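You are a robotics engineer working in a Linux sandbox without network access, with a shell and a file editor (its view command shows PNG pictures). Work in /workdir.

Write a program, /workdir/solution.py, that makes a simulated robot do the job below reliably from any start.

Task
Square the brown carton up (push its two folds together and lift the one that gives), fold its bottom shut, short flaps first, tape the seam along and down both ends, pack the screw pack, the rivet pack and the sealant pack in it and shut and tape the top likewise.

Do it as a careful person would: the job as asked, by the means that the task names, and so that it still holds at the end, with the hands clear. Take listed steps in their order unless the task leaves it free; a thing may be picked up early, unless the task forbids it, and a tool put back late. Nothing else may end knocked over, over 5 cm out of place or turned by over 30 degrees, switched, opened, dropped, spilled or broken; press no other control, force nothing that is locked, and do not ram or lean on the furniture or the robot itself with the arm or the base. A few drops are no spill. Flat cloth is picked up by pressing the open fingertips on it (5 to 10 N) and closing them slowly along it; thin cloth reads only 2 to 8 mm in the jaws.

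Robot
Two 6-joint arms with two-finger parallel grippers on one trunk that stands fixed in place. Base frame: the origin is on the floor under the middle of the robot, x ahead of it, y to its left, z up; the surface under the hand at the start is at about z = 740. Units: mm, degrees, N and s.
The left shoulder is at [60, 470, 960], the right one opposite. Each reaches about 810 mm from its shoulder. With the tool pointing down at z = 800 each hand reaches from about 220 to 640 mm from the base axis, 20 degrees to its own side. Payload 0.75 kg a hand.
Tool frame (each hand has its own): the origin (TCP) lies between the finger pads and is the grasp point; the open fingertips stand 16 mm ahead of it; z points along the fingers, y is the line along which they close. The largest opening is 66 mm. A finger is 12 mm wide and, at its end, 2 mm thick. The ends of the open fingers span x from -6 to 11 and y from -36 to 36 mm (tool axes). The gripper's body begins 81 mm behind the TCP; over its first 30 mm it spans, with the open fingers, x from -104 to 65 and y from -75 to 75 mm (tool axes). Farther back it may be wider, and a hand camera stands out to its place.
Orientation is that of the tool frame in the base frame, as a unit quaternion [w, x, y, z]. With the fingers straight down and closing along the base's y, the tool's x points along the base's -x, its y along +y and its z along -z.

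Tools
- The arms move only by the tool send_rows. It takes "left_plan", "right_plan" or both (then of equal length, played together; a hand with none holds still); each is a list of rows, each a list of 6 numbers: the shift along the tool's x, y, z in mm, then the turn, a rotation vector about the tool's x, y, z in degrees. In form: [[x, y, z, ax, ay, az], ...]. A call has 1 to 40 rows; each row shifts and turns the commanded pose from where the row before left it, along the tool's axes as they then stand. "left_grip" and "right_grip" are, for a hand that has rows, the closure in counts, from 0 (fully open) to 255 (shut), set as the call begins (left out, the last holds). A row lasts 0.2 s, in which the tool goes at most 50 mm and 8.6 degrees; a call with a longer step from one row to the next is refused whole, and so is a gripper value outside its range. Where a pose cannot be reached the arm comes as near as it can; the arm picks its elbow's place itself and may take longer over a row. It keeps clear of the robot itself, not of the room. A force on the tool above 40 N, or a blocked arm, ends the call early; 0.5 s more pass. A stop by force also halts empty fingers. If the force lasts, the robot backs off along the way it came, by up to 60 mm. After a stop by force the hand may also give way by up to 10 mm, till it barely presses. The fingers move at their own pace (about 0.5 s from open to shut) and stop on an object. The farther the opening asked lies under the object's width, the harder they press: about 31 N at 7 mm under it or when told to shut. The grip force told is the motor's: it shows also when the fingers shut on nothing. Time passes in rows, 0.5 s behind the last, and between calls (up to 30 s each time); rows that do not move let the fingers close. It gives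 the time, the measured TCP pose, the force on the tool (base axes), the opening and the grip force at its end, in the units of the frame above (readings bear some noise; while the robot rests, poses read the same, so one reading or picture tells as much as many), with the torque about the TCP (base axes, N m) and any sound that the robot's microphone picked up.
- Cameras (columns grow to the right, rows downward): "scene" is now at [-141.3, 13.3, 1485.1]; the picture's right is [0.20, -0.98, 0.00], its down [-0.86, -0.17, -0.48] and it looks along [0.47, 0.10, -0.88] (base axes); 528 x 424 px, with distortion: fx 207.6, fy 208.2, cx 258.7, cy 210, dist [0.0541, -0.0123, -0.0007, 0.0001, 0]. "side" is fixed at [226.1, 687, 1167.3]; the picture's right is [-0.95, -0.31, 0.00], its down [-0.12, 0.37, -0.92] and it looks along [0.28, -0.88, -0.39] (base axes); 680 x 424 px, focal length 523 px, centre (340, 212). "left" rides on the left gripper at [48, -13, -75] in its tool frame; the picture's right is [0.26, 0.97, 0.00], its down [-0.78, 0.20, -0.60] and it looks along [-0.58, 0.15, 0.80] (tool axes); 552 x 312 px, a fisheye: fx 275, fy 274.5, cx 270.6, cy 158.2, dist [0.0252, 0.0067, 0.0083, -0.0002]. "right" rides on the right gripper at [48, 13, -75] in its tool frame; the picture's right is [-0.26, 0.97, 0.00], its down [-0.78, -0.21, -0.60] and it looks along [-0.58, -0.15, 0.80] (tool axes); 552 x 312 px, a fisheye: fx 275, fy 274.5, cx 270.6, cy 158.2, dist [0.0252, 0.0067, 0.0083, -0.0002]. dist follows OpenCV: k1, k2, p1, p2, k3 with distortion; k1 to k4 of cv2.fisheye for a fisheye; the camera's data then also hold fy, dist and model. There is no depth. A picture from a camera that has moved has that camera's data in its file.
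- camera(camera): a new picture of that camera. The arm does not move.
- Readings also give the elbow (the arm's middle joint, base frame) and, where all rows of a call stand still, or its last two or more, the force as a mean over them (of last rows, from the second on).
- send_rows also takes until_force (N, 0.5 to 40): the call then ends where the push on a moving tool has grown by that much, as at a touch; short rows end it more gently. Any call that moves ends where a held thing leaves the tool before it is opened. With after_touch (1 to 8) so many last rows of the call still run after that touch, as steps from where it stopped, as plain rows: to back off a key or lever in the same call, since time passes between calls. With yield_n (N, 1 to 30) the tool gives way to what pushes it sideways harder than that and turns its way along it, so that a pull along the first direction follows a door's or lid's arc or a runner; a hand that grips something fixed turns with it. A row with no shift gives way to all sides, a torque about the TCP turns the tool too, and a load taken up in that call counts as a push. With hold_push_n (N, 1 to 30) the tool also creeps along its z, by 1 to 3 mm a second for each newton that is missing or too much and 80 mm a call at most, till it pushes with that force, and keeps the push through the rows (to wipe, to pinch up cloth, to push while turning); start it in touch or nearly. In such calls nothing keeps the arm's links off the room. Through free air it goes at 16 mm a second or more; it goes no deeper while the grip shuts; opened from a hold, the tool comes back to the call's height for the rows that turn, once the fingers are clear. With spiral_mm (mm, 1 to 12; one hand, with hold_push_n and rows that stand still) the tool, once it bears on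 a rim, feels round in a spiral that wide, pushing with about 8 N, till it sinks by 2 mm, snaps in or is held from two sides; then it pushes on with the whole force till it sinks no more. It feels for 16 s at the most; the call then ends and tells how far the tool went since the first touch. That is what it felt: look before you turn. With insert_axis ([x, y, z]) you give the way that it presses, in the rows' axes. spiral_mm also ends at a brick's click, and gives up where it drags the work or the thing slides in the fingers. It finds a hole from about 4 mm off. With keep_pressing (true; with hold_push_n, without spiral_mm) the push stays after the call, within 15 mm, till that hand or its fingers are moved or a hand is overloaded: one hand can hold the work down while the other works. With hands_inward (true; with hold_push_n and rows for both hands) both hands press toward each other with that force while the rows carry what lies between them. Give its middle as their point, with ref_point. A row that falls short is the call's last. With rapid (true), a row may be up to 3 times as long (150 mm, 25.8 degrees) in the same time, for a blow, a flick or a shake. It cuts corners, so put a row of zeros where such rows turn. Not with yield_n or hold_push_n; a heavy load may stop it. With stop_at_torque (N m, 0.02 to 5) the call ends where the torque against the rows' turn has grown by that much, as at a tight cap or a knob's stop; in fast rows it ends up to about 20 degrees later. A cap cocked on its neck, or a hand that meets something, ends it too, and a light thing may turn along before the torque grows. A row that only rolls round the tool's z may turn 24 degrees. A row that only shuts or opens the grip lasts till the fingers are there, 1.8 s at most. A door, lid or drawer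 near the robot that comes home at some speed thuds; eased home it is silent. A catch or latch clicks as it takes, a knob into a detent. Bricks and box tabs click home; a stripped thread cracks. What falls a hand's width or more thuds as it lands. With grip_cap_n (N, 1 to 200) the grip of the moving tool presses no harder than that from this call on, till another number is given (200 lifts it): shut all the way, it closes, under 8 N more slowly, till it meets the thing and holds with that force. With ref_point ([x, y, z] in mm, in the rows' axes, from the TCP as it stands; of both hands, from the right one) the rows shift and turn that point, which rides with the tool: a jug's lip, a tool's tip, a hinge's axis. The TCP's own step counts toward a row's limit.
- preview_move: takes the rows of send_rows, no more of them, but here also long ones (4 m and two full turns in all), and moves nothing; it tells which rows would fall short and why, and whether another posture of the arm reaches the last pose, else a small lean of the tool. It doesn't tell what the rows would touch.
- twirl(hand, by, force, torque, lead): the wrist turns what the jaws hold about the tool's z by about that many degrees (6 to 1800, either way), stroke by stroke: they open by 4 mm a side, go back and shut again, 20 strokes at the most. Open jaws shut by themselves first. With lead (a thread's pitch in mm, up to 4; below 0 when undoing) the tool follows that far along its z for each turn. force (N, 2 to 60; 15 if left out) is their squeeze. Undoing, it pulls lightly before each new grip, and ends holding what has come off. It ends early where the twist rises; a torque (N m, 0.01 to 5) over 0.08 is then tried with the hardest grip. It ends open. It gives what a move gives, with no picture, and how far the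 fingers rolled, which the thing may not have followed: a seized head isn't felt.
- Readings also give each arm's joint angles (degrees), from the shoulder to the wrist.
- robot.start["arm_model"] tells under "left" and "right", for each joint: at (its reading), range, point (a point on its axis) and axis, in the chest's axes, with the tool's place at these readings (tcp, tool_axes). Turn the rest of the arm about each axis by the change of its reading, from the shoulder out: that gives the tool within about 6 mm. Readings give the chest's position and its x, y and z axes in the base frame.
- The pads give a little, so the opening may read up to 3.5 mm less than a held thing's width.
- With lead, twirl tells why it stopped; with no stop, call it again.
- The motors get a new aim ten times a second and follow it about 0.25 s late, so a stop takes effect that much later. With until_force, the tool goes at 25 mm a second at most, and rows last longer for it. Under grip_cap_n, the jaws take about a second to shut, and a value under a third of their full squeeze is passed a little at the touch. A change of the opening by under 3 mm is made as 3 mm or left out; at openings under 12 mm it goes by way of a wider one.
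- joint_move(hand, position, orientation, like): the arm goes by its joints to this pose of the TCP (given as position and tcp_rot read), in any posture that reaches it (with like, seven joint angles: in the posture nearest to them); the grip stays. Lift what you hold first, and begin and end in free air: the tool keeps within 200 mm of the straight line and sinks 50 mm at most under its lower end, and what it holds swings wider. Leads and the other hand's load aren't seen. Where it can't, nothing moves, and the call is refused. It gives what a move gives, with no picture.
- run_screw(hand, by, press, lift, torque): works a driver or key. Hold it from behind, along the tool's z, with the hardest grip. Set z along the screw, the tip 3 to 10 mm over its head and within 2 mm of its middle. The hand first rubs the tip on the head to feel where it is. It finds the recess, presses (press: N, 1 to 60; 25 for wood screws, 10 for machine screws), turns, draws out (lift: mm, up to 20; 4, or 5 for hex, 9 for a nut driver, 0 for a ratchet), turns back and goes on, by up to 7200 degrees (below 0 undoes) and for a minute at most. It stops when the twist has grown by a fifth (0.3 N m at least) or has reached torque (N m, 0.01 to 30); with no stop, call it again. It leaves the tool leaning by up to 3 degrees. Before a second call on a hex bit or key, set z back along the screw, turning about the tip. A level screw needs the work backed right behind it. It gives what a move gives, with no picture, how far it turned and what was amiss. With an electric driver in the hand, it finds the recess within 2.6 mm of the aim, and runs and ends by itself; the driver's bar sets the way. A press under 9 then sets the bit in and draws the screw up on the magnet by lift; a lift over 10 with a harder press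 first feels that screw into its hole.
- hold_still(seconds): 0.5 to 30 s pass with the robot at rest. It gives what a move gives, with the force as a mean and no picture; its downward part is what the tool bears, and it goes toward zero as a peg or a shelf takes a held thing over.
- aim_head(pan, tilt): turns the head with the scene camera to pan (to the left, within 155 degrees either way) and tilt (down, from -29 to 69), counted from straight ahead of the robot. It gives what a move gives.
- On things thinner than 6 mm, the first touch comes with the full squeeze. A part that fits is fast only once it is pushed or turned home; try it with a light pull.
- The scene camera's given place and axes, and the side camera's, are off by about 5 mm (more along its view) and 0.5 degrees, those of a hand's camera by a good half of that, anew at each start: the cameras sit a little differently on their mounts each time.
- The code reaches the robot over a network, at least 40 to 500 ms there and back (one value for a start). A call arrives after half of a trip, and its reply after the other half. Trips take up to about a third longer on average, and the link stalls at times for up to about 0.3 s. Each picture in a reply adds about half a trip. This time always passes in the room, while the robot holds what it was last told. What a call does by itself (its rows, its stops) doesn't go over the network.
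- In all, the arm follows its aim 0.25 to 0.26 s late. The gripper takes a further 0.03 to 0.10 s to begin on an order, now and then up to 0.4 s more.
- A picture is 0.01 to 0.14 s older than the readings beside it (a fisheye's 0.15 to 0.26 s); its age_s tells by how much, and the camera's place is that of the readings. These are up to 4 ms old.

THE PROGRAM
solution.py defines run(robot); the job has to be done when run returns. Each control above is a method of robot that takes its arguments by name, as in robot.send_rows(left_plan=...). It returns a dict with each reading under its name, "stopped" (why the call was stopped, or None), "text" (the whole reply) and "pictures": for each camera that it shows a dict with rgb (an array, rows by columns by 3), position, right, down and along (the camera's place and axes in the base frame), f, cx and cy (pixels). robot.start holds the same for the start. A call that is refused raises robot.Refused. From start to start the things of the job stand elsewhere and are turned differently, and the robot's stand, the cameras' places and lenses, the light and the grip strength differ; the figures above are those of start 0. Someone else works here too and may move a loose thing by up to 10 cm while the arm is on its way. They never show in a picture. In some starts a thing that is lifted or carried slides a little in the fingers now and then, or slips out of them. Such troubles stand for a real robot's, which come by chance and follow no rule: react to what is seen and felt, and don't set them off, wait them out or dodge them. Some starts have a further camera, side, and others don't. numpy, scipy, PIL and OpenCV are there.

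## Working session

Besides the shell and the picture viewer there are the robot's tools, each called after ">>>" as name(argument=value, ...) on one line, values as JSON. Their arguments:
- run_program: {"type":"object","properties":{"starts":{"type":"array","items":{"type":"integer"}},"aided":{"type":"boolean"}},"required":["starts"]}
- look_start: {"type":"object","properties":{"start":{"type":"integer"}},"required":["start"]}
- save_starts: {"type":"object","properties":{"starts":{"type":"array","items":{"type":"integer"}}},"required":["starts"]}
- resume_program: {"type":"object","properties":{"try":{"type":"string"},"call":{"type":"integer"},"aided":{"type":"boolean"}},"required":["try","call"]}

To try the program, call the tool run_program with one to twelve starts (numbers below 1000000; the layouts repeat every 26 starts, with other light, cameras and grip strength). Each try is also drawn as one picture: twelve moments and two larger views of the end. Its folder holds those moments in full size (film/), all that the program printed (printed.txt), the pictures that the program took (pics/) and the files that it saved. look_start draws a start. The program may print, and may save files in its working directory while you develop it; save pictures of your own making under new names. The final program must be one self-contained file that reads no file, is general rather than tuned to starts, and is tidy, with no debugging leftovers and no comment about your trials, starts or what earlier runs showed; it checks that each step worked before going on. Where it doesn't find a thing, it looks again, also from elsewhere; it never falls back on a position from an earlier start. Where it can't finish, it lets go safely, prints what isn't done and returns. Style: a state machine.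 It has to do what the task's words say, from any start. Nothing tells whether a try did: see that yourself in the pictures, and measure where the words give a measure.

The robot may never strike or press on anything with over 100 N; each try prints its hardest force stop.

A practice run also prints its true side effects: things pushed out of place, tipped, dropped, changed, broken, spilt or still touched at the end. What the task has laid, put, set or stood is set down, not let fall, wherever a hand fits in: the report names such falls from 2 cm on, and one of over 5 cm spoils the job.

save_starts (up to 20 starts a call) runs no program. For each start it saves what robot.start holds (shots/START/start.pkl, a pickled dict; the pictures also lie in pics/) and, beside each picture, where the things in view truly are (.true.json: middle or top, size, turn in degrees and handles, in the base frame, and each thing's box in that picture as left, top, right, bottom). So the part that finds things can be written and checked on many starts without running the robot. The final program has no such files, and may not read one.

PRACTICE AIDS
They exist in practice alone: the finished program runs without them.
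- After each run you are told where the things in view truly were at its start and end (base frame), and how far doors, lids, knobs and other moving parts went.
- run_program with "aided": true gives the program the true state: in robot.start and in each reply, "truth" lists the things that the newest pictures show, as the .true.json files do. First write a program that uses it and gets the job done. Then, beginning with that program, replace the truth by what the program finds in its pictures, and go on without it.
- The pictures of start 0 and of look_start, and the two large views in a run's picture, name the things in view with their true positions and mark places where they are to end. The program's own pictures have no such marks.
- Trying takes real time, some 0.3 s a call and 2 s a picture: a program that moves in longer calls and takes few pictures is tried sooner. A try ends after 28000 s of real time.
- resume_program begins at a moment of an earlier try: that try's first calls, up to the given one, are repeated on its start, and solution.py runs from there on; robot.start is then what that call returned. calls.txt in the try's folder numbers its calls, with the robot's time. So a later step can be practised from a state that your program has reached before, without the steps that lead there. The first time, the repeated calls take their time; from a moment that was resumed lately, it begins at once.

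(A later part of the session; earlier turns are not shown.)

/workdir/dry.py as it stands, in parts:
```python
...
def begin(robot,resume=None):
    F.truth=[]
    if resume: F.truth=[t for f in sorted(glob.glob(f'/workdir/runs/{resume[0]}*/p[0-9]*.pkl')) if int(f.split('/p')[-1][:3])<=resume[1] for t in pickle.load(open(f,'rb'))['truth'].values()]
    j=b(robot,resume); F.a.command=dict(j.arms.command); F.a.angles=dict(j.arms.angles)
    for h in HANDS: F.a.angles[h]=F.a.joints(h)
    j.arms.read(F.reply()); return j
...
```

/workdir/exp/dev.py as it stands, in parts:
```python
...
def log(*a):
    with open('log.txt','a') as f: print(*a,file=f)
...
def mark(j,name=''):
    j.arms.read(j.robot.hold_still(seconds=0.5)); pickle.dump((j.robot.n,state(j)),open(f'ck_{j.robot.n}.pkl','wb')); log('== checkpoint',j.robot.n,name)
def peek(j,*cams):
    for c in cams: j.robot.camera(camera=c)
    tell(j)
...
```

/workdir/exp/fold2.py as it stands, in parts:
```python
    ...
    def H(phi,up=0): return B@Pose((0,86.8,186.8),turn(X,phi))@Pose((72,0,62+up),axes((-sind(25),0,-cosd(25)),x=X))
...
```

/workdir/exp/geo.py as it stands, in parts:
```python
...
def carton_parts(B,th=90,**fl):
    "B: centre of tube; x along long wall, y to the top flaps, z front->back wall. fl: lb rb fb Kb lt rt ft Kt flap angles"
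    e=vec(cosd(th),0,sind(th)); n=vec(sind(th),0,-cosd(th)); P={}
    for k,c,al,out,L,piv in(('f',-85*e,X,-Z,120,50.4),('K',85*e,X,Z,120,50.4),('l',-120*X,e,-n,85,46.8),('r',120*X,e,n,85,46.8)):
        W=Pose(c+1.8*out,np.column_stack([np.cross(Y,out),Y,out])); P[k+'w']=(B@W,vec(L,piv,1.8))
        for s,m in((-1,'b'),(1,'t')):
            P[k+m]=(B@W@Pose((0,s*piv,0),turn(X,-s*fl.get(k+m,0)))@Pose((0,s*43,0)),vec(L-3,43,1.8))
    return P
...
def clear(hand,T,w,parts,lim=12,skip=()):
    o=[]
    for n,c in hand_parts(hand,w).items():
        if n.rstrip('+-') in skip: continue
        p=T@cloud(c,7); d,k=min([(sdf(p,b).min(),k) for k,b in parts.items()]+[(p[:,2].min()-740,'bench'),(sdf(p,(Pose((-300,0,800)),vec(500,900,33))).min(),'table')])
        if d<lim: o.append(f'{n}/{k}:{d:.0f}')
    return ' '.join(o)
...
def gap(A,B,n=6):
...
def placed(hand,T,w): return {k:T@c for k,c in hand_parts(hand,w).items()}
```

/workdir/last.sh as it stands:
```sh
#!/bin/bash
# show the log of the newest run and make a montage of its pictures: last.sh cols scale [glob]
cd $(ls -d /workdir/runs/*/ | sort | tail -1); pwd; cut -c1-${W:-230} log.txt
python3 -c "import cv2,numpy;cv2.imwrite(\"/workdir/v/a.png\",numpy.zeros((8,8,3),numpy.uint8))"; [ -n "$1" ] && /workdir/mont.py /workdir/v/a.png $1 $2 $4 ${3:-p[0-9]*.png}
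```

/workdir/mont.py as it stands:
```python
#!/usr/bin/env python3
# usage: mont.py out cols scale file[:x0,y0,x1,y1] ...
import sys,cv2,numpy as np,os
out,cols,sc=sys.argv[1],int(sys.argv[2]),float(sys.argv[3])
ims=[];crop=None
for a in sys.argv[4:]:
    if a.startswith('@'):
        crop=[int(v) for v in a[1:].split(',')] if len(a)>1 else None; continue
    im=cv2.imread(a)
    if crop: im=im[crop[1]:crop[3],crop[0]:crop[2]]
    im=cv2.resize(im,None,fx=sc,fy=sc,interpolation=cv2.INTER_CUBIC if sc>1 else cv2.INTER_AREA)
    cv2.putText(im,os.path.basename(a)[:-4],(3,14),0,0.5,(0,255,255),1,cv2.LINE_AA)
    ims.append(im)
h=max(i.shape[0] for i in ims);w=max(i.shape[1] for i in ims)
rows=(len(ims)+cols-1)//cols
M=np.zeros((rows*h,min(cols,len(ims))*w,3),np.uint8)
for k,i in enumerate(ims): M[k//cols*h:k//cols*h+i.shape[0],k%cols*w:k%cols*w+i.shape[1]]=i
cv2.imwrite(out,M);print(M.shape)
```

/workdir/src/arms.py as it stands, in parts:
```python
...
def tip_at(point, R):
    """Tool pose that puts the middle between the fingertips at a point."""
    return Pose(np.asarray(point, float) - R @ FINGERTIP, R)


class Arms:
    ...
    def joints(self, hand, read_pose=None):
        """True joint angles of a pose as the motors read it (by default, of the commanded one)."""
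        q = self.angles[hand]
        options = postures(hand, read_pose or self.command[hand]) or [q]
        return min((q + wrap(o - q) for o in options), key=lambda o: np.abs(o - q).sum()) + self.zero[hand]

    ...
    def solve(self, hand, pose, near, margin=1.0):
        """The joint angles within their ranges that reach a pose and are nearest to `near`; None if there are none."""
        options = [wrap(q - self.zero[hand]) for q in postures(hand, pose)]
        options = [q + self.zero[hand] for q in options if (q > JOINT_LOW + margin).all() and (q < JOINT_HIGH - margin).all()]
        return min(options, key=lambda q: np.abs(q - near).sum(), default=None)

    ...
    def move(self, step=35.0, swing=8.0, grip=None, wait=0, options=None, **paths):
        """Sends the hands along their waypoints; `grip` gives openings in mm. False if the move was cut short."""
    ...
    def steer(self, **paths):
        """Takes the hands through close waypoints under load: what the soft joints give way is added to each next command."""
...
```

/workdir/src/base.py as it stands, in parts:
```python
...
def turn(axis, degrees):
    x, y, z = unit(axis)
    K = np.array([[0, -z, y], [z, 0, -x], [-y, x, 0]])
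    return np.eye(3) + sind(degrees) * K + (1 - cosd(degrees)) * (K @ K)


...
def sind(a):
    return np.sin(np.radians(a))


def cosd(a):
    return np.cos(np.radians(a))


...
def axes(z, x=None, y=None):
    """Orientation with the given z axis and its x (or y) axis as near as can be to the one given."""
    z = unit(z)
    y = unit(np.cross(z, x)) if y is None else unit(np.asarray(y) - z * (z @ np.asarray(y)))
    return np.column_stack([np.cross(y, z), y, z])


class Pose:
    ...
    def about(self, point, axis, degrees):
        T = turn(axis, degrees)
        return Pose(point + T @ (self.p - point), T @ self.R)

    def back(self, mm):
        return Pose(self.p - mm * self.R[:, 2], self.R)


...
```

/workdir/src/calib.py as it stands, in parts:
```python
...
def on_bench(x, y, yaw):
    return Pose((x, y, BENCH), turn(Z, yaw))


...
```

View /workdir/v/a.png

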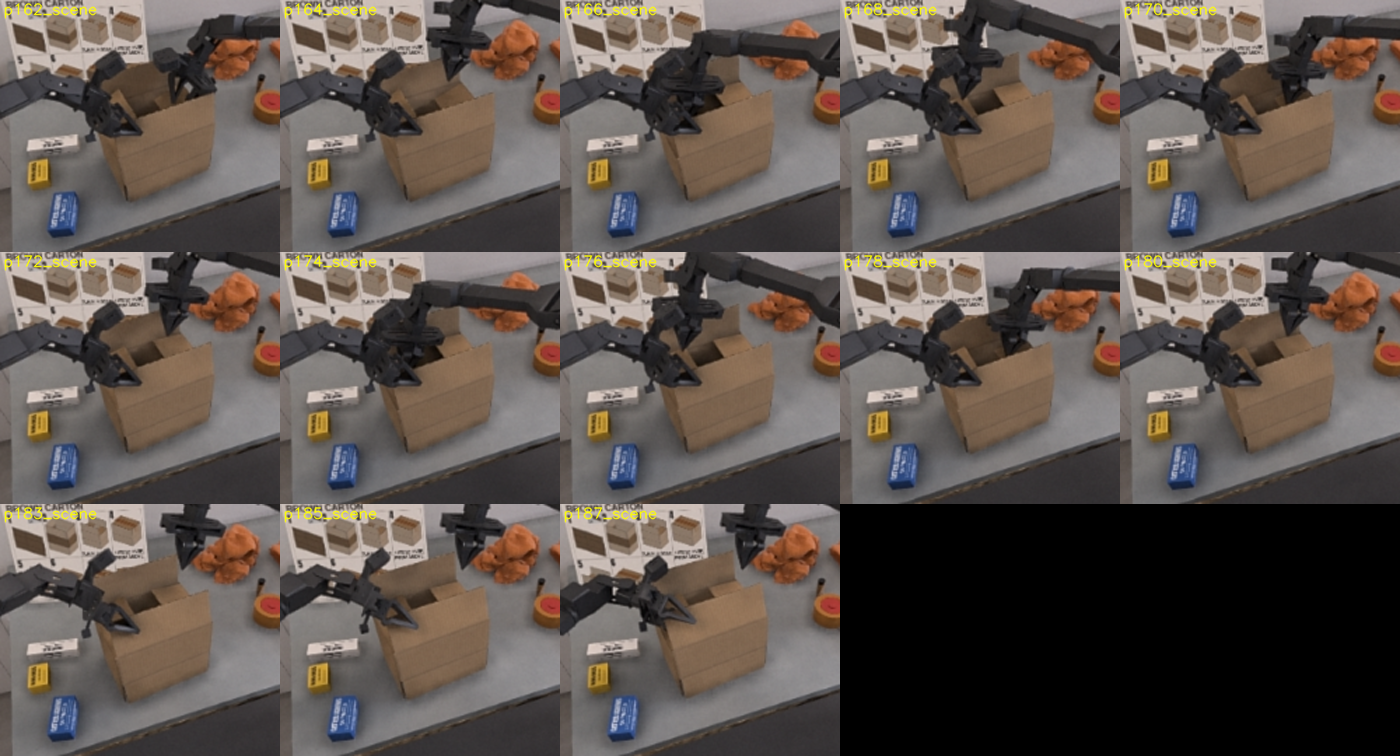

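```bash
cd /workdir
cat > solution.py <<'EOF'
import sys; sys.path.insert(0,'/workdir/exp')
from geo import *
def run(robot):
    j=begin(robot,('030',138)); a=j.arms; j.robot.quiet=True
    B=on_bench(413,-152,-81); j.box=B; H=B+183.2*Z
    def P(s,phi,off=4,up=0):
        r=np.interp(phi,(30,80),(70,58)); t=np.interp(phi,(0,130),(45,20)); u=r*sind(phi)-off*cosd(phi); v=r*cosd(phi)+off*sind(phi)
        return H@tip_at((s*(121.8-u),0,v+up),axes((-s*sind(t),0,-cosd(t)),x=s*X))
    def G(s,phi,lead=0,dz=0,t=62): return H@Pose((0,s*86.8,3.6+dz),turn(X,s*phi))@Pose((s*88,0,60),turn(X,s*lead)@axes((-s*sind(t),0,-cosd(t)),x=s*X))
    def Q(x,h,y=40): return H@tip_at((x,y,2+h),axes((-sind(20),0,-cosd(20)),x=-Y))
    a.move(left=[a.aim('left')+20*Z,G(-1,0).back(55)+15*Z],grip=dict(left=36)); a.move(left=G(-1,0),step=15); a.steer(left=[G(-1,0)]); a.move(grip=dict(left=0),wait=3)
    a.move(grip=dict(right=30),wait=2); T=a.aim('right')
    a.move(right=[T+50*Z,(T+100*Z).about(T.p+100*Z,X,30)])
    a.move(right=a.solve('right',P(1,0,50,70),PARK),grip=dict(right=56)); a.move(right=P(1,0,25))
    a.steer(right=[P(1,f) for f in range(0,101,10)]); peek(j,'scene'); j.robot.quiet=False
    mark(j)
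    a.move(left=G(-1,8,12,-18),step=5,swing=3); peek(j,'scene')
    a.move(right=[P(1,50,10),Q(58,60),Q(-58,55),Q(-58,35)],grip=dict(right=0))
    for h,f,l in ((20,14,14),(8,22,14),(-5,32,12),(-15,45,5)):
        a.move(left=G(-1,f,l,-15),right=Q(-58,h),step=4,swing=2); peek(j,'scene')
    a.move(right=[Q(-58,70,48),Q(0,115,48)],step=20); peek(j,'scene'); mark(j)
    a.move(right=a.solve('right',G(1,0).back(60)+50*Z,a.joints('right')),grip=dict(right=36))
    a.move(right=[G(1,0).back(55)+10*Z,G(1,0)],step=15); a.steer(right=[G(1,0)]); a.move(grip=dict(right=0),wait=3); peek(j,'scene')
    a.move(right=[G(1,f,4,-8) for f in (20,40,62)],left=G(-1,62,4,-8),swing=4); peek(j,'scene')
    a.move(right=G(1,35),swing=4); a.move(grip=dict(right=25),wait=1); a.move(right=G(1,35).back(65)); peek(j,'scene'); mark(j)
EOF
./dry.py -v | tail -16
```

```text
t20 r [ 429 -226 975] [ 19 12 97 37 67 -92] |J5|>67
t21 r [ 428 -222 965] [ 20 13 98 35 66 -91] |J5|>66
t22 r [ 428 -221 954] [ 21 14 98 33 64 -90] |J5|>64
t23 r [ 428 -219 944] [ 22 15 98 31 63 -89] |J5|>63
t24 r [ 428 -218 934] [ 23 15 98 29 62 -88] |J5|>62
t26 l [338 -70 973] [ 53 26 92 89 31 -82] |J5|>20
t30 r [450 -91 977] [38 31 64 19 75 26] |J5|>66
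t32 l [345 -70 976] [ 51 28 90 89 37 -75] |J5|>33 r [450 -91 962] [38 31 66 19 73 25] |J5|>73
t33 l [353 -69 974] [ 49 31 88 90 42 -70] |J5|>38 r [450 -91 950] [38 31 68 19 71 25] |J5|>71
t35 l [363 -68 970] [ 47 34 85 92 47 -65] |J5|>43 r [450 -91 937] [38 32 69 19 69 24] |J5|>69
t36 l [373 -66 962] [ 45 37 83 93 51 -62] |J5|>48 r [450 -91 927] [38 32 71 20 67 23] |J5|>67
t39 r [ 467 -148 1057] [31 27 55 19 89 24] |J5|>70
t42 r [ 525 -278 1067] [ 2 27 70 62 92 -100] |J5|>90
t45 r [ 517 -226 989] [ 8 31 80 64 80 -108] |J5|>80
t46 r [ 517 -226 989] [ 8 31 80 64 80 -108] |J5|>80
t47 r [ 517 -226 989] [ 8 31 80 64 80 -108] |J5|>80Traceback (most recent call last):
  File "/workdir/./dry.py", line 37, in <module>
    runpy.run_path('/workdir/solution.py')['run'](F); print('dry ok, time',round(F.t))
    ~~~~~~~~~~~~~~~~~~~~~~~~~~~~~~~~~~~~~~~~~~~~~^^^
  File "/workdir/solution.py", line 24, in run
    a.move(right=[G(1,f,4,-8) for f in (20,40,62)],left=G(-1,62,4,-8),swing=4); peek(j,'scene')
    ~~~~~~^^^^^^^^^^^^^^^^^^^^^^^^^^^^^^^^^^^^^^^^^^^^^^^^^^^^^^^^^^^^^^^^^^^^
  File "/workdir/src/arms.py", line 94, in move
    rows = {h: r + r[-1:] * wait for h, r in self.trace(paths, step, swing).items()}
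                                             ~~~~~~~~~~^^^^^^^^^^^^^^^^^^^^
  File "/workdir/src/arms.py", line 71, in trace
    raise Trouble(f"the {h} hand cannot get to {goal.p.round()}")
dev.Trouble: the right hand cannot get to [ 460. -234.  947.]
```

```bash
cd /workdir && sed -i 's/turn(X,s\*lead)@axes((-s\*sind(t),0,-cosd(t)),x=s\*X)/turn(X,s*lead)@axes((-s*sind(t),0,-cosd(t)),x=-X)/' solution.py && ./dry.py -v | tail -8
```

```text
t45 r [ 517 -226 989] [ 8 31 80 64 80 72] |J5|>80
t45 r [ 517 -226 989] [ 8 31 80 64 80 72] |J5|>80
t47 r [ 517 -226 989] [ 8 31 80 64 80 72] |J5|>80
t51 l [385 -65 955] [ 43 42 79 98 59 -52] |J5|>52 r [ 465 -237 947] [ 8 20 121 104 65 -30] |J5|>62
t54 r [ 484 -233 977] [ 8 18 107 80 64 22] |J5|>62
t55 r [ 484 -233 977] [ 8 18 107 80 64 22] |J5|>64
t56 r [ 475 -292 1002] [ -1 14 108 75 71 24] |J5|>67
dry ok, time 56
```

>>> resume_program(try="030_start75", call=138, aided=true)

```text
start 75: the program ran to its end; ended at 261 s after 47 calls; force stops 0; side effects: parcel back bottom is still touched; parcel front bottom is still touched; picture: runs/033_start75/film.png
truly, at the start (base frame, mm): brown carton middle [426.0, -145.0, 742.0], turned -90.0 degrees; screw pack middle [327.0, 110.0, 760.0], turned -103.0 degrees; brown carton inside top [382.0, -145.0, 828.0], turned -90.0 degrees; rivet pack middle [467.0, 156.0, 758.0], turned -95.0 degrees; sealant pack middle [556.0, 111.0, 757.0], turned -10.0 degrees; brown carton left wall middle [426.0, -110.0, 749.0], turned to 2.0 degrees (shut 90.0, open 0.0); brown carton left bottom flap middle [336.0, -110.0, 749.0], turned to 0.0 degrees (shut 90.0, open 0.0); brown carton front bottom flap middle [333.0, -145.0, 742.0], turned to 0.0 degrees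 (shut 90.0, open 0.0); brown carton back wall middle [427.0, -315.0, 752.0], turned to 178.0 degrees (shut 90.0, open 0.0); brown carton back bottom flap middle [334.0, -315.0, 752.0], turned to 0.0 degrees (shut 90.0, open 0.0); brown carton left top flap middle [516.0, -109.0, 749.0], turned to 0.0 degrees (shut 90.0, open 0.0); brown carton front top flap middle [520.0, -144.0, 742.0], turned to 0.0 degrees (shut 90.0, open 0.0); brown carton right bottom flap middle [338.0, -350.0, 745.0], turned to -0.0 degrees (shut 90.0, open 0.0); brown carton right wall middle [428.0, -350.0, 745.0], turned to 2.0 degrees (shut 90.0, open 0.0); brown carton back top flap middle [521.0, -314.0, 752.0], turned to 0.0 degrees (shut 90.0, open 0.0); brown carton right top flap middle [517.0, -349.0, 745.0], turned to -0.0 degrees (shut 90.0, open 0.0)
truly, at the end (base frame, mm): brown carton middle [332.0, -160.0, 876.0], turned -103.0 degrees; screw pack middle [327.0, 110.0, 760.0], turned -103.0 degrees; brown carton inside top [417.0, -179.0, 920.0], turned -103.0 degrees; rivet pack middle [467.0, 156.0, 758.0], turned -95.0 degrees; sealant pack middle [556.0, 111.0, 757.0], turned -10.0 degrees; brown carton front bottom flap middle [337.0, -161.0, 970.0], turned to 6.5 degrees (shut 90.0, open 0.0); brown carton left bottom flap middle [435.0, -99.0, 939.0], turned to 67.5 degrees (shut 90.0, open 0.0); brown carton back bottom flap middle [499.0, -198.0, 968.0], turned to 4.5 degrees (shut 90.0, open 0.0); brown carton right bottom flap middle [399.0, -259.0, 938.0], turned to 68.8 degrees (shut 90.0, open 0.0); brown carton left wall middle [443.0, -60.0, 875.0], turned to 90.0 degrees (shut 90.0, open 0.0); brown carton right wall middle [390.0, -298.0, 875.0], turned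 to 90.0 degrees (shut 90.0, open 0.0); brown carton back wall middle [501.0, -198.0, 874.0], turned to 90.0 degrees (shut 90.0, open 0.0); brown carton left top flap middle [442.0, -60.0, 786.0], turned to 0.2 degrees (shut 90.0, open 0.0); brown carton front top flap middle [331.0, -160.0, 783.0], turned to 0.7 degrees (shut 90.0, open 0.0); brown carton right top flap middle [388.0, -298.0, 786.0], turned to -0.1 degrees (shut 90.0, open 0.0); brown carton back top flap middle [491.0, -196.0, 782.0], turned to 13.0 degrees (shut 90.0, open 0.0)
truly, parts that move: brown carton left wall turns from 90 (shut) to 0 (open) degrees: 2 at the start, 2 to 92.8 on the way, 90 at the end; brown carton left bottom flap turns from 90 (shut) to 0 (open) degrees: 0 at the start, 0 to 67.5 on the way, 67.5 at the end; brown carton front bottom flap turns from 90 (shut) to 0 (open) degrees: 0 at the start, -1.5 to 11.4 on the way, 6.5 at the end; brown carton back wall turns from 90 (shut) to 0 (open) degrees: 178 at the start, 87.2 to 178 on the way, 90 at the end; brown carton back bottom flap turns from 90 (shut) to 0 (open) degrees: 0 at the start, -2.1 to 6.5 on the way, 4.5 at the end; brown carton left top flap turns from 90 (shut) to 0 (open) degrees: 0 at the start, 0 to 0.2 on the way, 0.2 at the end; brown carton front top flap turns from 90 (shut) to 0 (open) degrees: 0 at the start, -3.8 to 4.5 on the way, 0.7 at the end; brown carton right bottom flap turns from 90 (shut) to 0 (open) degrees: -0 at the start, -0 to 104.9 on the way, 68.8 at the end
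```

```bash
cd /workdir && ./last.sh 5 1.4 "p*_scene.png" @130,110,330,290
```

```text
/workdir/runs/033_start75
   truth@158: [carton 332 -164 877 y-80 t90] lbf=61 lw=89 rbf=103 rw=89
== checkpoint 159 
#160 t226 L[323 -79 985] e[1 -2 17] a3 F[-1 1 6] w4.6
   truth@161: [carton 328 -164 876 y-83 t90] fbf=9 lbf=62 lw=92 rbf=105 rw=92
#162 t231 R[450 -95 984] e[2 -1 8] a1 F[0 0 2] w0.0
#163 t232 L[329 -77 984] e[1 0 14] a3 F[-4 5 7] w6.8 R[449 -93 971] e[2 0 11] a1 F[1 1 4] w0.0
   truth@164: [carton 325 -161 876 y-88 t90] fbf=10 lbf=62 lw=92 rbf=105 rw=92
#165 t234 L[335 -77 984] e[-1 -2 16] a4 F[-8 5 6] w12.5 R[452 -89 968] e[5 4 20] a3 F[6 5 14] w0.0
   truth@166: Ktf=6 [carton 331 -161 877 y-88 t90] fbf=10 lbf=63 lw=92 rbf=105 rw=92
#167 t236 L[340 -77 983] e[-5 -3 20] a5 F[-6 6 9] w19.4 R[455 -87 964] e[7 6 29] a4 F[7 5 16] w0.0
   truth@168: Ktf=9 [carton 336 -161 876 y-88 t90] fbf=10 lbf=64 lw=92 rbf=105 rw=92
#169 t238 L[347 -78 982] e[-9 -6 29] a5 F[-10 7 13] w24.3 R[461 -88 963] e[13 5 38] a6 F[10 6 21] w0.0
   truth@170: Ktf=13 [carton 342 -161 876 y-88 t91] fbf=11 ftf=-4 lbf=64 lw=92 rbf=105 rw=92
#171 t241 R[466 -149 1046] e[1 0 -9] a2 F[3 2 -1] w0.0
   truth@172: Ktf=10 [carton 334 -161 876 y-94 t90] fbf=11 ftf=-3 lbf=65 lw=92 rbf=104 rw=92
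== checkpoint 173 
#174 t245 R[521 -279 1060] e[1 -1 -5] a1 F[7 0 -0] w36.1
#175 t248 R[511 -224 993] e[-2 2 7] a1 F[0 0 2] w36.1
#176 t249 R[512 -226 986] e[-2 1 6] a1 F[-2 -1 1] w36.1
#177 t250 R[515 -226 986] e[0 2 6] a1 F[-2 2 2] w11.4
   truth@178: Ktf=17 [carton 345 -157 876 y-94 t91] fbf=11 lbf=66 lw=92 rbf=104 rw=92
#179 t255 L[350 -81 988] e[-16 -11 41] a7 F[-10 7 16] w35.3 R[489 -248 988] e[29 -15 41] a8 F[15 5 28] w35.3
   truth@180: Kbf=6 Ktf=12 [carton 334 -162 876 y-98 t91] fbf=6 ftf=4 lbf=67 lw=90 rbf=69 rw=90
#181 t257 R[495 -248 995] e[16 -18 19] a6 F[-3 -4 9] w15.6
#182 t258 R[490 -245 985] e[11 -14 9] a3 F[1 -3 5] w27.0
#183 t260 R[472 -291 998] e[2 0 -3] a1 F[8 1 -2] w24.3
   truth@184: Kbf=4 Ktf=13 [carton 332 -160 876 y-103 t91] fbf=6 lbf=68 lw=90 rbf=69 rw=90
== checkpoint 185 
(504, 1400, 3)
```

View /workdir/v/a.png

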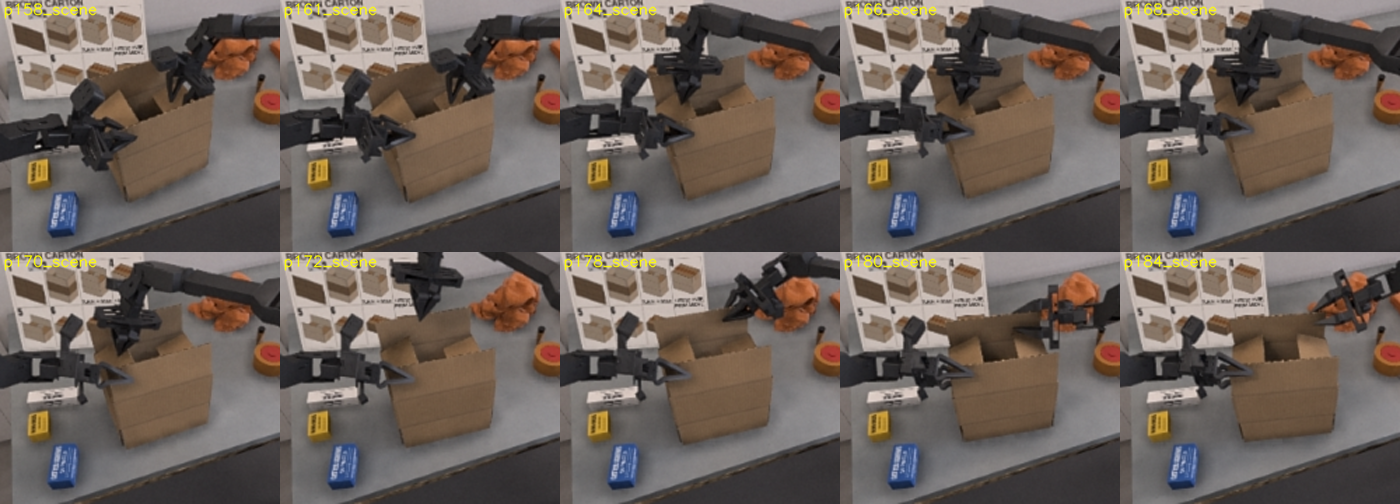

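```bash
cd /workdir
cat >> exp/dev.py <<'EOF'
def true_box(j,cam='scene'):
    "frame of the standing carton from the truth: centre on the bench, x along the seam to the right; and the wall angle"
    peek(j,cam); S=j.robot.seen; f=vec(*S['brown carton']['centre'])-3*X; yaw=S['brown carton']['yaw']
    th=next((S[k]['now'] for k in('left wall','right wall') if k in S),90)
    return on_bench(*f[:2],yaw)@Pose((0,86.8,0)),th
EOF
cat > solution.py <<'EOF'
import sys; sys.path.insert(0,'/workdir/exp')
from geo import *
def run(robot):
    j=begin(robot,('026',88)); a=j.arms; j.robot.quiet=True
    T=a.aim('right'); U=T.about(T.p,Z,12)+vec(0,55,3); a.move(right=[T+25*Z,U+22*Z,U],step=15)
    def here():
        nonlocal H
        j.box=true_box(j)[0]
        if 'Fake' in str(type(robot)): j.box=on_bench(413,-152,-81)
        H=j.box+183.2*Z
    H=None; here()
    def P(s,phi,off=4,up=0,y0=0,y1=0,t1=25):
        r=np.interp(phi,(30,80),(70,56)); y=np.interp(phi,(25,60),(y0,y1)); t=np.interp(phi,(0,100),(48,t1)); u=r*sind(phi)-off*cosd(phi); v=r*cosd(phi)+off*sind(phi)
        return H@tip_at((s*(121.8-u),y,v+up),axes((-s*sind(t),0,-cosd(t)),x=s*X))
    def G(s,phi,x,r,t,dz=0,eye=-X): return H@Pose((0,s*86.8,3.6+dz),turn(X,s*phi))@Pose((x,0,r),axes((-sind(t),0,-cosd(t)),x=eye))
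    def Q(x,y,h,t=35): return H@tip_at((x,y,h),axes((sind(t),0,-cosd(t)),x=-X))
    g=G(-1,0,-72,62,-42)
    a.move(left=a.solve('left',g+70*Z,PARK),grip=dict(left=40)); a.move(left=g,step=15); a.steer(left=[g]); a.move(grip=dict(left=0),wait=3)
    a.move(grip=dict(right=30),wait=2); T=a.aim('right')
    a.move(right=[T+50*Z,(T+100*Z).about(T.p+100*Z,X,30)])
    a.move(right=a.solve('right',P(1,0,80,70,-22),PARK),grip=dict(right=56)); a.move(right=P(1,0,50,0,-22))
    a.steer(right=[P(1,0,o,0,-22) for o in (35,20,10)]+[P(1,f,4,0,-22) for f in range(0,41,10)]); peek(j,'scene')
    a.steer(right=[P(1,f,4,0,-22) for f in range(50,101,10)]); here()
    j.robot.quiet=False
    D=lambda f,r=20,dz=0: G(1,f,62,r,8,dz)
    a.move(right=[P(1,50,10),P(1,45,10,65)]); a.move(right=a.solve('right',D(0,125),a.joints('right')),grip=dict(right=44))
    a.move(right=D(0,22),step=12); a.steer(right=[D(0)]); peek(j,'scene'); a.move(grip=dict(right=0),wait=3); here(); mark(j)
    j.robot.quiet=True
    a.move(grip=dict(left=36),wait=2); a.move(left=[g.back(75),P(-1,0,40,30),P(-1,0,22)]); 
    a.steer(left=[P(-1,f,4,0,0,-18,38) for f in range(0,101,10)]); peek(j,'scene'); j.robot.quiet=False
    for f in (20,35,47): a.steer(right=[D(f-7),D(f)]); peek(j,'scene')
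    mark(j)
    a.move(left=[Q(-75,-25,85),Q(-75,40,85),Q(-75,40,52)],grip=dict(left=0),step=20); a.steer(left=[Q(-75,40,51)]); peek(j,'scene')
    a.move(grip=dict(right=16),wait=2); a.move(right=a.aim('right').back(100),step=20); peek(j,'scene')
    a.steer(left=[Q(-75,86.8-66*sind(f),6+66*cosd(f)) for f in (55,65,75,85,92)]); here(); mark(j)
EOF
./dry.py -v | tail -42 | cut -c1-80 | awk 'NR%3==0'; python3 - <<'EOF'
import sys; sys.path.insert(0,'/workdir/exp')
from geo import *
H=on_bench(413,-152,-81)+183.2*Z; C=H@Pose((0,0,-46.8),turn(X,-90))
def G(s,phi,x,r,t,dz=0,eye=-X): return H@Pose((0,s*86.8,3.6+dz),turn(X,s*phi))@Pose((x,0,r),axes((-sind(t),0,-cosd(t)),x=eye))
L=H@tip_at((-66,-18,-6),axes((sind(38),0,-cosd(38)),x=-X)); Q=H@tip_at((-75,40,52),axes((sind(35),0,-cosd(35)),x=-X))
for f in (0,35,47,52):
    P=carton_parts(C,90,lb=95,rb=90,Kb=f); T=G(1,f,62,20,8)
    print(f,clear('right',T,3,P,skip=('tip','fing')),'|',clear('right',T.back(100),16,P),'|',clear('left',L,36,P,skip=('tip',)),gap(placed('left',L,36),placed('right',T,3)),gap(placed('left',Q,0),placed('right',T,3)))
EOF
```

```text
t27 r [ 424 -233 984] [ 17 11 99 40 69 -95] |J5|>69
t30 r [ 428 -223 954] [ 21 14 98 33 64 -90] |J5|>64
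t33 r [ 431 -240 1059] [ 15 8 88 39 80 -88] |J5|>66
t43 r [ 511 -198 948] [ 28 33 63 8 80 109] |J5|>80
t47 l [ 398 4 1013] [ 45 19 87 45 38 -61] |J5|>38
t51 l [ 404 -39 1011] [ 49 26 75 37 41 -50] |J5|>40
t54 l [396 -68 989] [ 52 32 68 31 42 -43] |J5|>42
t57 l [392 -78 959] [ 53 36 66 28 42 -41] |J5|>42
t60 r [ 507 -199 948] [ 30 24 80 4 61 109] |J5|>61
t63 r [ 499 -201 945] [ 34 14 103 -13 28 123] |J5|>28
t68 l [445 -64 998] [ 48 45 40 23 64 -37] |J5|>46
t72 r [ 426 -226 1009] [ 40 -7 121 -37 24 147] |J5|>16
t75 l [430 -67 969] [ 50 42 51 23 56 -38] |J5|>56
dry ok, time 77
0 rail/Kb:6 eye/Kb:9 |  | rail/fb:5 (np.float64(88.0), 'rail/eye') (np.float64(68.0), 'rail/eye')
35 rail/Kb:6 eye/Kb:9 |  | fing+/Kb:3 rail/Kb:4 (np.float64(71.0), 'd405/eye') (np.float64(70.0), 'fing-/eye')
47 rail/Kb:6 eye/Kb:9 | rail/fb:7 | fing+/Kb:-1 rail/fb:5 (np.float64(68.0), 'rail/eye') (np.float64(78.0), 'fing-/eye')
52 rail/Kb:6 eye/Kb:9 wrist/fb:10 | fing-/fb:-1 rail/fb:1 | fing+/Kb:-2 rail/fb:5 (np.float64(64.0), 'fing-/eye') (np.float64(81.0), 'fing-/eye')
```

```bash
cd /workdir && sed -i "s/a.move(left=\[g.back(75),P(-1,0,40,30),P(-1,0,22)\]); /a.move(left=g.back(75)); a.move(left=[P(-1,0,40,30),P(-1,0,22)],grip=dict(left=14))/; s/P(-1,f,4,0,0,-18,38)/P(-1,f,4,0,0,-14,38)/; s/right=a.aim('right').back(100),step=20/right=[a.aim('right').back(75)+3*Z,a.aim('right').back(95)+15*Z,a.aim('right').back(100)+45*Z],step=20/" solution.py && ./dry.py
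```

```text
dry ok, time 78
```

>>> resume_program(try="026_start75", call=88, aided=true)

```text
start 75: the program ran to its end; ended at 230 s after 71 calls; force stops 1, the hardest at 44 N; side effects: parcel back bottom is still touched; picture: runs/034_start75/film.png
truly, at the start (base frame, mm): brown carton middle [426.0, -145.0, 742.0], turned -90.0 degrees; screw pack middle [327.0, 110.0, 760.0], turned -103.0 degrees; brown carton inside top [382.0, -145.0, 828.0], turned -90.0 degrees; rivet pack middle [467.0, 156.0, 758.0], turned -95.0 degrees; sealant pack middle [556.0, 111.0, 757.0], turned -10.0 degrees; brown carton left wall middle [426.0, -110.0, 749.0], turned to 2.0 degrees (shut 90.0, open 0.0); brown carton left bottom flap middle [336.0, -110.0, 749.0], turned to 0.0 degrees (shut 90.0, open 0.0); brown carton front bottom flap middle [333.0, -145.0, 742.0], turned to 0.0 degrees (shut 90.0, open 0.0); brown carton back wall middle [427.0, -315.0, 752.0], turned to 178.0 degrees (shut 90.0, open 0.0); brown carton back bottom flap middle [334.0, -315.0, 752.0], turned to 0.0 degrees (shut 90.0, open 0.0); brown carton left top flap middle [516.0, -109.0, 749.0], turned to 0.0 degrees (shut 90.0, open 0.0); brown carton front top flap middle [520.0, -144.0, 742.0], turned to 0.0 degrees (shut 90.0, open 0.0); brown carton right bottom flap middle [338.0, -350.0, 745.0], turned to -0.0 degrees (shut 90.0, open 0.0); brown carton right wall middle [428.0, -350.0, 745.0], turned to 2.0 degrees (shut 90.0, open 0.0); brown carton back top flap middle [521.0, -314.0, 752.0], turned to 0.0 degrees (shut 90.0, open 0.0); brown carton right top flap middle [517.0, -349.0, 745.0], turned to -0.0 degrees (shut 90.0, open 0.0)
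truly, at the end (base frame, mm): brown carton middle [351.0, -214.0, 858.0], turned -79.0 degrees; screw pack middle [327.0, 110.0, 760.0], turned -103.0 degrees; brown carton inside top [404.0, -204.0, 940.0], turned -79.0 degrees; rivet pack middle [467.0, 156.0, 758.0], turned -95.0 degrees; sealant pack middle [556.0, 111.0, 757.0], turned -10.0 degrees; brown carton back bottom flap middle [455.0, -203.0, 1025.0], turned to 0.3 degrees (shut 90.0, open 0.0); brown carton left wall middle [403.0, -84.0, 901.0], turned to 87.3 degrees (shut 90.0, open 0.0); brown carton left bottom flap middle [360.0, -97.0, 979.0], turned to 5.7 degrees (shut 90.0, open 0.0); brown carton right bottom flap middle [408.0, -298.0, 966.0], turned to 50.8 degrees (shut 90.0, open 0.0); brown carton back wall middle [501.0, -194.0, 944.0], turned to 92.7 degrees (shut 90.0, open 0.0); brown carton left top flap middle [447.0, -76.0, 823.0], turned to 0.0 degrees (shut 90.0, open 0.0); brown carton right wall middle [449.0, -324.0, 901.0], turned to 87.3 degrees (shut 90.0, open 0.0); brown carton front bottom flap middle [302.0, -224.0, 937.0], turned to -5.5 degrees (shut 90.0, open 0.0); brown carton back top flap middle [547.0, -185.0, 863.0], turned to -0.7 degrees (shut 90.0, open 0.0); brown carton front top flap middle [398.0, -205.0, 777.0], turned to 1.9 degrees (shut 90.0, open 0.0); brown carton right top flap middle [492.0, -315.0, 823.0], turned to -0.0 degrees (shut 90.0, open 0.0)
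truly, parts that move: brown carton left wall turns from 90 (shut) to 0 (open) degrees: 2 at the start, 2 to 94.4 on the way, 87.3 at the end; brown carton left bottom flap turns from 90 (shut) to 0 (open) degrees: 0 at the start, -1.4 to 18.3 on the way, 5.7 at the end; brown carton front bottom flap turns from 90 (shut) to 0 (open) degrees: 0 at the start, -11.6 to 2.6 on the way, -5.5 at the end; brown carton back wall turns from 90 (shut) to 0 (open) degrees: 178 at the start, 85.6 to 178 on the way, 92.7 at the end; brown carton back bottom flap turns from 90 (shut) to 0 (open) degrees: 0 at the start, -8.4 to 2 on the way, 0.3 at the end; brown carton left top flap turns from 90 (shut) to 0 (open) degrees: 0 at the start, 0 to 0 on the way, 0 at the end; brown carton front top flap turns from 90 (shut) to 0 (open) degrees: 0 at the start, -0.4 to 12.7 on the way, 1.9 at the end; brown carton right bottom flap turns from 90 (shut) to 0 (open) degrees: -0 at the start, -0 to 100.4 on the way, 50.8 at the end
```

```bash
cd /workdir && ./last.sh 6 1.3 "p*_scene.png" @130,110,330,290
```

```text
/workdir/runs/034_start75
   truth@90: [carton 327 -161 877 y-81 t90] lw=68 rw=68
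   truth@107: [carton 334 -159 876 y-78 t90] lw=87 rbf=41 rw=87
   truth@114: [carton 335 -159 876 y-79 t90] lw=88 rbf=100 rw=88
#115 t178 R[432 -232 1048] e[-2 -1 -8] a1 F[1 0 -4] w55.5
#116 t184 R[514 -191 1054] e[0 -4 3] a1 F[-10 -5 -4] w43.7
#117 t186 R[511 -178 960] e[-4 9 11] a2 F[5 6 11] w43.7
#118 t187 R[510 -177 957] e[-7 18 21] a3 F[2 6 15] w43.7
   truth@119: Kbf=-8 [carton 330 -161 876 y-80 t90] lw=86 rbf=75 rw=86
#120 t189 R[508 -177 954] e[-9 18 18] a3 F[-4 3 11] w3.0
   truth@121: [carton 333 -159 876 y-82 t90] lw=87 rbf=75 rw=87
== checkpoint 122 
   truth@137: Ktf=10 [carton 358 -239 877 y-72 t91] fbf=-6 lbf=6 lw=94 rbf=71 rw=94
#138 t208 R[518 -214 951] e[22 -29 21] a3 F[10 -7 18] w16.7
#139 t209 R[516 -214 950] e[35 -44 26] a5 F[13 -12 20] w27.7
   truth@140: [carton 342 -244 876 y-73 t90] fbf=-7 ftf=9 lbf=6 lw=94 rbf=72 rw=94
#141 t210 R[509 -215 950] e[46 -59 31] a7 F[0 -2 6] w37.2 stopped in row 2 (right hand): the arm was blocked
   truth@142: [carton 335 -246 874 y-74 t89] fbf=-7 ftf=12 lbf=6 lw=94 rbf=73 rw=94
#143 t212 R[511 -213 963] e[14 -15 21] a3 F[3 -6 25] w52.1
#144 t214 R[512 -212 965] e[31 -27 46] a6 F[0 -2 7] w60.4 stopped in row 4 (right hand): passed its limit at 44 N (the readings are from after the stop)
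   truth@145: [carton 339 -244 876 y-74 t88] fbf=-8 ftf=8 lbf=6 lw=93 rbf=80 rw=93
== checkpoint 146 
#147 t218 L[437 -62 984] e[-7 -2 -6] a3 F[10 -11 2] w0.0
#148 t219 L[443 -60 989] e[-9 -3 -6] a3 F[11 -12 2] w0.0
   truth@149: [carton 340 -244 876 y-74 t88] fbf=-7 ftf=7 lbf=6 lw=93 rbf=79 rw=93
#150 t221 R[513 -212 969] e[1 0 4] a0 F[0 -1 5] w59.7
#151 t224 R[439 -236 1050] e[1 -3 -25] a1 F[1 1 1] w16.0 stopped in row 8 (right hand): the held thing left the tool
   truth@152: [carton 351 -214 858 y-79 t60] fbf=-6 lbf=6 lw=87 rbf=51 rw=87
#153 t225 L[442 -59 971] e[-3 -1 -18] a4 F[10 -10 2] w0.0
#154 t226 L[430 -62 973] e[-5 -2 -16] a4 F[9 -10 1] w0.0
#155 t227 L[428 -61 961] e[-5 0 -16] a3 F[9 -9 0] w0.0
#156 t228 L[426 -62 955] e[-4 1 -11] a3 F[8 -6 0] w0.0
#157 t229 L[424 -63 950] e[-5 1 -3] a2 F[2 -1 1] w0.0
   truth@158: [carton 351 -214 858 y-79 t60] fbf=-6 lbf=6 lw=87 rbf=51 rw=87
== checkpoint 159 
(468, 1560, 3)
```

View /workdir/v/a.png

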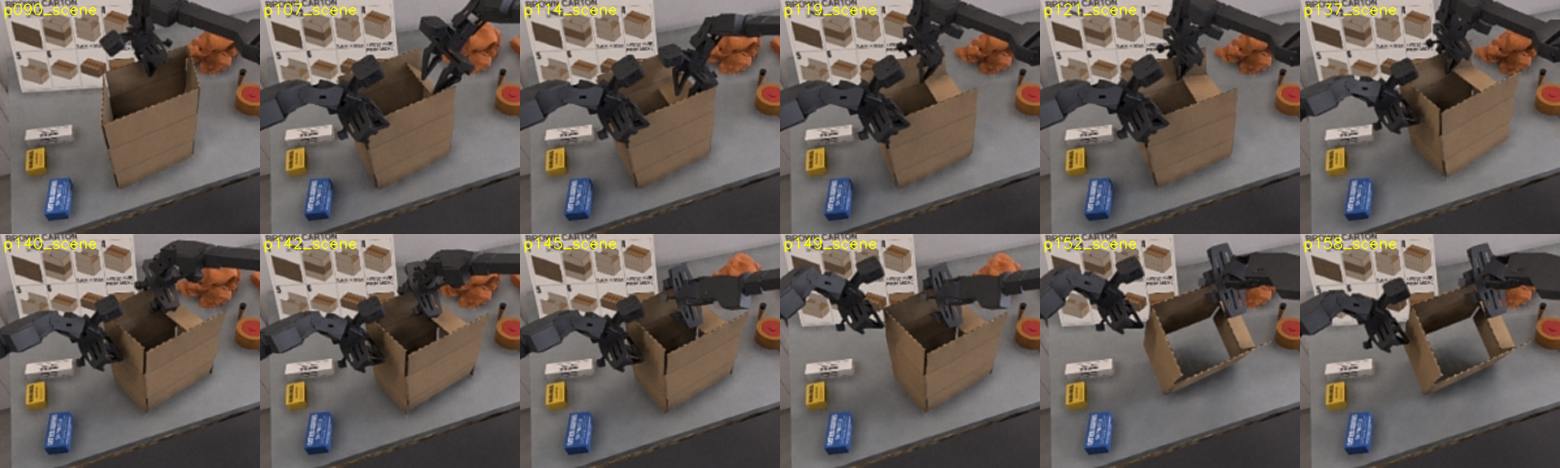

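```bash
cd /workdir
cat > solution.py <<'EOF'
import sys; sys.path.insert(0,'/workdir/exp')
from geo import *
def run(robot):
    j=begin(robot,('033',159)); a=j.arms
    def here():
        nonlocal H
        j.box=true_box(j)[0]; H=j.box+183.2*Z
    H=None; here()
    def G(s,phi,x,r,t,dz=0,eye=-X): return H@Pose((0,s*86.8,3.6+dz),turn(X,s*phi))@Pose((x,0,r),axes((-sind(t),0,-cosd(t)),x=eye))
    def Q(x,y,h,t=35): return H@tip_at((x,y,h),axes((sind(t),0,-cosd(t)),x=-X))
    arc=lambda f,r,off=4:(121.8-r*sind(f)+off*cosd(f),r*cosd(f)+off*sind(f))
    def L(f,r=58): x,h=arc(f,r); return Q(-x,-14,h,36)
    def K(f,up=0): x,h=arc(f,62); return G(1,0,x+5,h+12+up,8)
    a.move(grip=dict(left=36),wait=2); a.move(left=a.aim('left').back(60)); a.move(left=[L(10,75),L(45),L(75),L(104)],grip=dict(left=14),step=15); here()
    T=a.aim('right'); a.move(right=[T+55*Z,T+125*Z]); a.move(right=a.solve('right',K(50,68),a.joints('right')),grip=dict(right=44)); a.steer(right=[K(50,60)])
    a.move(right=[K(50),K(70),K(95)],step=12); peek(j,'scene'); a.move(grip=dict(right=0),wait=3); here(); mark(j)
    T=a.aim('right'); hinge=H@vec(0,86.8,3.6); log(H.inv()@a.at('right').p)
    for f in (15,30,42,52): a.move(right=T.about(hinge,H.R[:,0],f),swing=3); peek(j,'scene')
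    mark(j)
    a.move(left=[L(50),Q(-80,-20,85),Q(-80,40,85),Q(-80,40,48)],grip=dict(left=0),step=20); a.steer(left=[Q(-80,40,51)]); peek(j,'scene')
    a.move(grip=dict(right=16),wait=2); T=a.aim('right'); a.move(right=[T.back(75)+8*Z,T.back(95)+20*Z,T.back(100)+50*Z],step=20); peek(j,'scene')
    a.move(left=[Q(-80,86.8-66*sind(f),6+66*cosd(f)-12-(f-55)*.5) for f in (55,65,75,90)],step=8); here(); mark(j)
    F=lambda f,dz=0:G(-1,f,88,60,62,dz)
    a.move(right=a.solve('right',F(0).back(60)+40*Z,a.joints('right')),grip=dict(right=36))
    a.move(right=[F(0).back(55)+10*Z,F(0)],step=15); a.steer(right=[F(0)]); a.move(grip=dict(right=0),wait=3); peek(j,'scene')
    a.move(right=[F(f,-6) for f in (20,40,62)],swing=4); peek(j,'scene')
    a.move(left=[Q(-80,30,75),Q(-60,0,85)],step=20); a.move(left=Q(-60,0,25),grip=dict(left=66),step=10); peek(j,'scene')
    a.move(grip=dict(right=14),wait=2); a.move(right=a.aim('right')+70*H.R[:,0],step=15); peek(j,'scene')
    a.move(left=Q(-60,0,-35),step=10); here(); peek(j,'side'); mark(j)
EOF
./dry.py
```

```text
Traceback (most recent call last):
  File "/workdir/./dry.py", line 37, in <module>
    runpy.run_path('/workdir/solution.py')['run'](F); print('dry ok, time',round(F.t))
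    ~~~~~~~~~~~~~~~~~~~~~~~~~~~~~~~~~~~~~~~~~~~~~^^^
  File "/workdir/solution.py", line 18, in run
    for f in (15,30,42,52): a.move(right=T.about(hinge,H.R[:,0],f),swing=3); peek(j,'scene')
                            ~~~~~~^^^^^^^^^^^^^^^^^^^^^^^^^^^^^^^^^^^^^^^^^
  File "/workdir/src/arms.py", line 94, in move
    rows = {h: r + r[-1:] * wait for h, r in self.trace(paths, step, swing).items()}
                                             ~~~~~~~~~~^^^^^^^^^^^^^^^^^^^^
  File "/workdir/src/arms.py", line 71, in trace
    raise Trouble(f"the {h} hand cannot get to {goal.p.round()}")
dev.Trouble: the right hand cannot get to [ 503. -199.  933.]
```

```bash
cd /workdir && sed -i "s/a.solve('right',K(50,68),a.joints('right'))/a.solve('right',K(50,68),PARK)/" solution.py && ./dry.py -v | cut -c1-70
```

```text
t1 l [328 -74 989] [ 58 22 95 85 18 -93] |J5|>18
t2 l [ 319 -22 1017] [ 55 12 105 85 21 -94] |J5|>19
t6 l [396 -79 935] [ 53 39 63 24 45 -37] |J5|>22
t8 r [ 425 -222 1048] [ 23 10 83 25 81 -77] |J5|>65
t13 r [ 517 -213 1051] [ 26 35 39 9 102 109] |J5|>82
t14 r [ 517 -213 1043] [ 26 35 42 9 100 108] |J5|>100
t17 r [ 514 -196 938] [ 28 35 62 9 80 108] |J5|>80
t18 r [ 514 -196 938] [ 28 35 62 9 80 108] |J5|>80
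t20 r [ 511 -197 938] [ 30 24 81 4 57 108] |J5|>57
t22 r [ 509 -198 938] [ 32 17 97 -5 35 115] |J5|>35
t24 r [ 506 -198 936] [ 34 14 107 -27 18 135] |J5|>18Traceback (most recent call last):
  File "/workdir/./dry.py", line 37, in <module>
    runpy.run_path('/workdir/solution.py')['run'](F); print('dry ok, time',round(F.t))
    ~~~~~~~~~~~~~~~~~~~~~~~~~~~~~~~~~~~~~~~~~~~~~^^^
  File "/workdir/solution.py", line 18, in run
    for f in (15,30,42,52): a.move(right=T.about(hinge,H.R[:,0],f),swing=3); peek(j,'scene')
                            ~~~~~~^^^^^^^^^^^^^^^^^^^^^^^^^^^^^^^^^^^^^^^^^
  File "/workdir/src/arms.py", line 94, in move
    rows = {h: r + r[-1:] * wait for h, r in self.trace(paths, step, swing).items()}
                                             ~~~~~~~~~~^^^^^^^^^^^^^^^^^^^^
  File "/workdir/src/arms.py", line 71, in trace
    raise Trouble(f"the {h} hand cannot get to {goal.p.round()}")
dev.Trouble: the right hand cannot get to [ 503. -199.  933.]
```

```bash
cd /workdir && sed -i "s/G(1,0,x+5,h+12+up,8)/G(1,0,x,h+13+up,3,eye=X)/; s/arc(f,62)/arc(f,56)/" solution.py && ./dry.py -v | cut -c1-70 | tail -22; python3 - <<'EOF'
import sys; sys.path.insert(0,'/workdir/exp')
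from geo import *
H=on_bench(413,-152,-81)+183.2*Z; C=H@Pose((0,0,-46.8),turn(X,-90))
def G(s,phi,x,r,t,dz=0,eye=-X): return H@Pose((0,s*86.8,3.6+dz),turn(X,s*phi))@Pose((x,0,r),axes((-sind(t),0,-cosd(t)),x=eye))
def Q(x,y,h,t=35): return H@tip_at((x,y,h),axes((sind(t),0,-cosd(t)),x=-X))
for f in (0,30,50):
    T=G(1,f,66,18,3,eye=X); print(f,[gap(placed('left',q,0),placed('right',T,3)) for q in (Q(-66,-14,0),Q(-80,-20,85),Q(-80,40,85),Q(-80,40,50))])
EOF
```

```text
t13 r [ 514 -197 940] [ 30 36 60 4 83 -70] |J5|>83
t15 r [ 514 -197 940] [ 30 36 60 4 83 -70] |J5|>83
t16 r [ 511 -197 940] [ 32 25 79 -2 60 -67] |J5|>60
t18 r [ 508 -198 939] [ 35 18 95 -14 38 -56] |J5|>38
t20 r [ 505 -199 937] [ 37 15 106 -37 24 -34] |J5|>24
t21 r [ 502 -200 934] [ 39 14 113 -78 19 7] |J5|>19
t24 l [445 -56 994] [ 48 42 46 23 61 -37] |J5|>47
t25 l [445 -56 997] [ 48 42 46 23 61 -37] |J5|>61
t26 r [ 502 -200 934] [ 39 14 113 -78 19 7] |J5|>19
t29 r [ 426 -217 1046] [ 45 -8 117 -48 32 -24] |J5|>20
t32 l [428 -58 922] [ 50 41 61 26 47 -41] |J5|>47
t39 r [ 358 -303 1057] [ -1 -3 115 61 88 66] |J5|>34
t41 r [ 349 -251 988] [ 8 3 123 67 75 57] |J5|>75
t42 r [ 349 -251 988] [ 8 3 123 67 75 57] |J5|>75
t43 r [ 349 -251 988] [ 8 3 123 67 75 57] |J5|>75
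t47 r [ 401 -241 949] [ 8 34 94 64 101 112] |J5|>76
t50 l [ 408 -83 1031] [ 52 43 37 19 67 -30] |J5|>50
t51 l [409 -82 970] [ 52 42 51 21 55 -34] |J5|>55
t53 r [ 401 -241 949] [ 8 34 94 64 101 112] |J5|>101
t54 r [ 413 -310 949] [ -0 35 92 58 108 109] |J5|>102
t56 l [411 -82 910] [ 52 44 59 24 46 -38] |J5|>46
dry ok, time 56
0 [(np.float64(59.0), 'd405/d405'), (np.float64(53.0), 'fing+/d405'), (np.float64(52.0), 'fing+/d405'), (np.float64(39.0), 'd405/arm405')]
30 [(np.float64(25.0), 'd405/d405'), (np.float64(36.0), 'tip-/d405'), (np.float64(46.0), 'fing-/d405'), (np.float64(39.0), 'd405/arm405')]
50 [(np.float64(29.0), 'd405/arm405'), (np.float64(34.0), 'tip-/d405'), (np.float64(50.0), 'fing-/d405'), (np.float64(55.0), 'rail/d405')]
```

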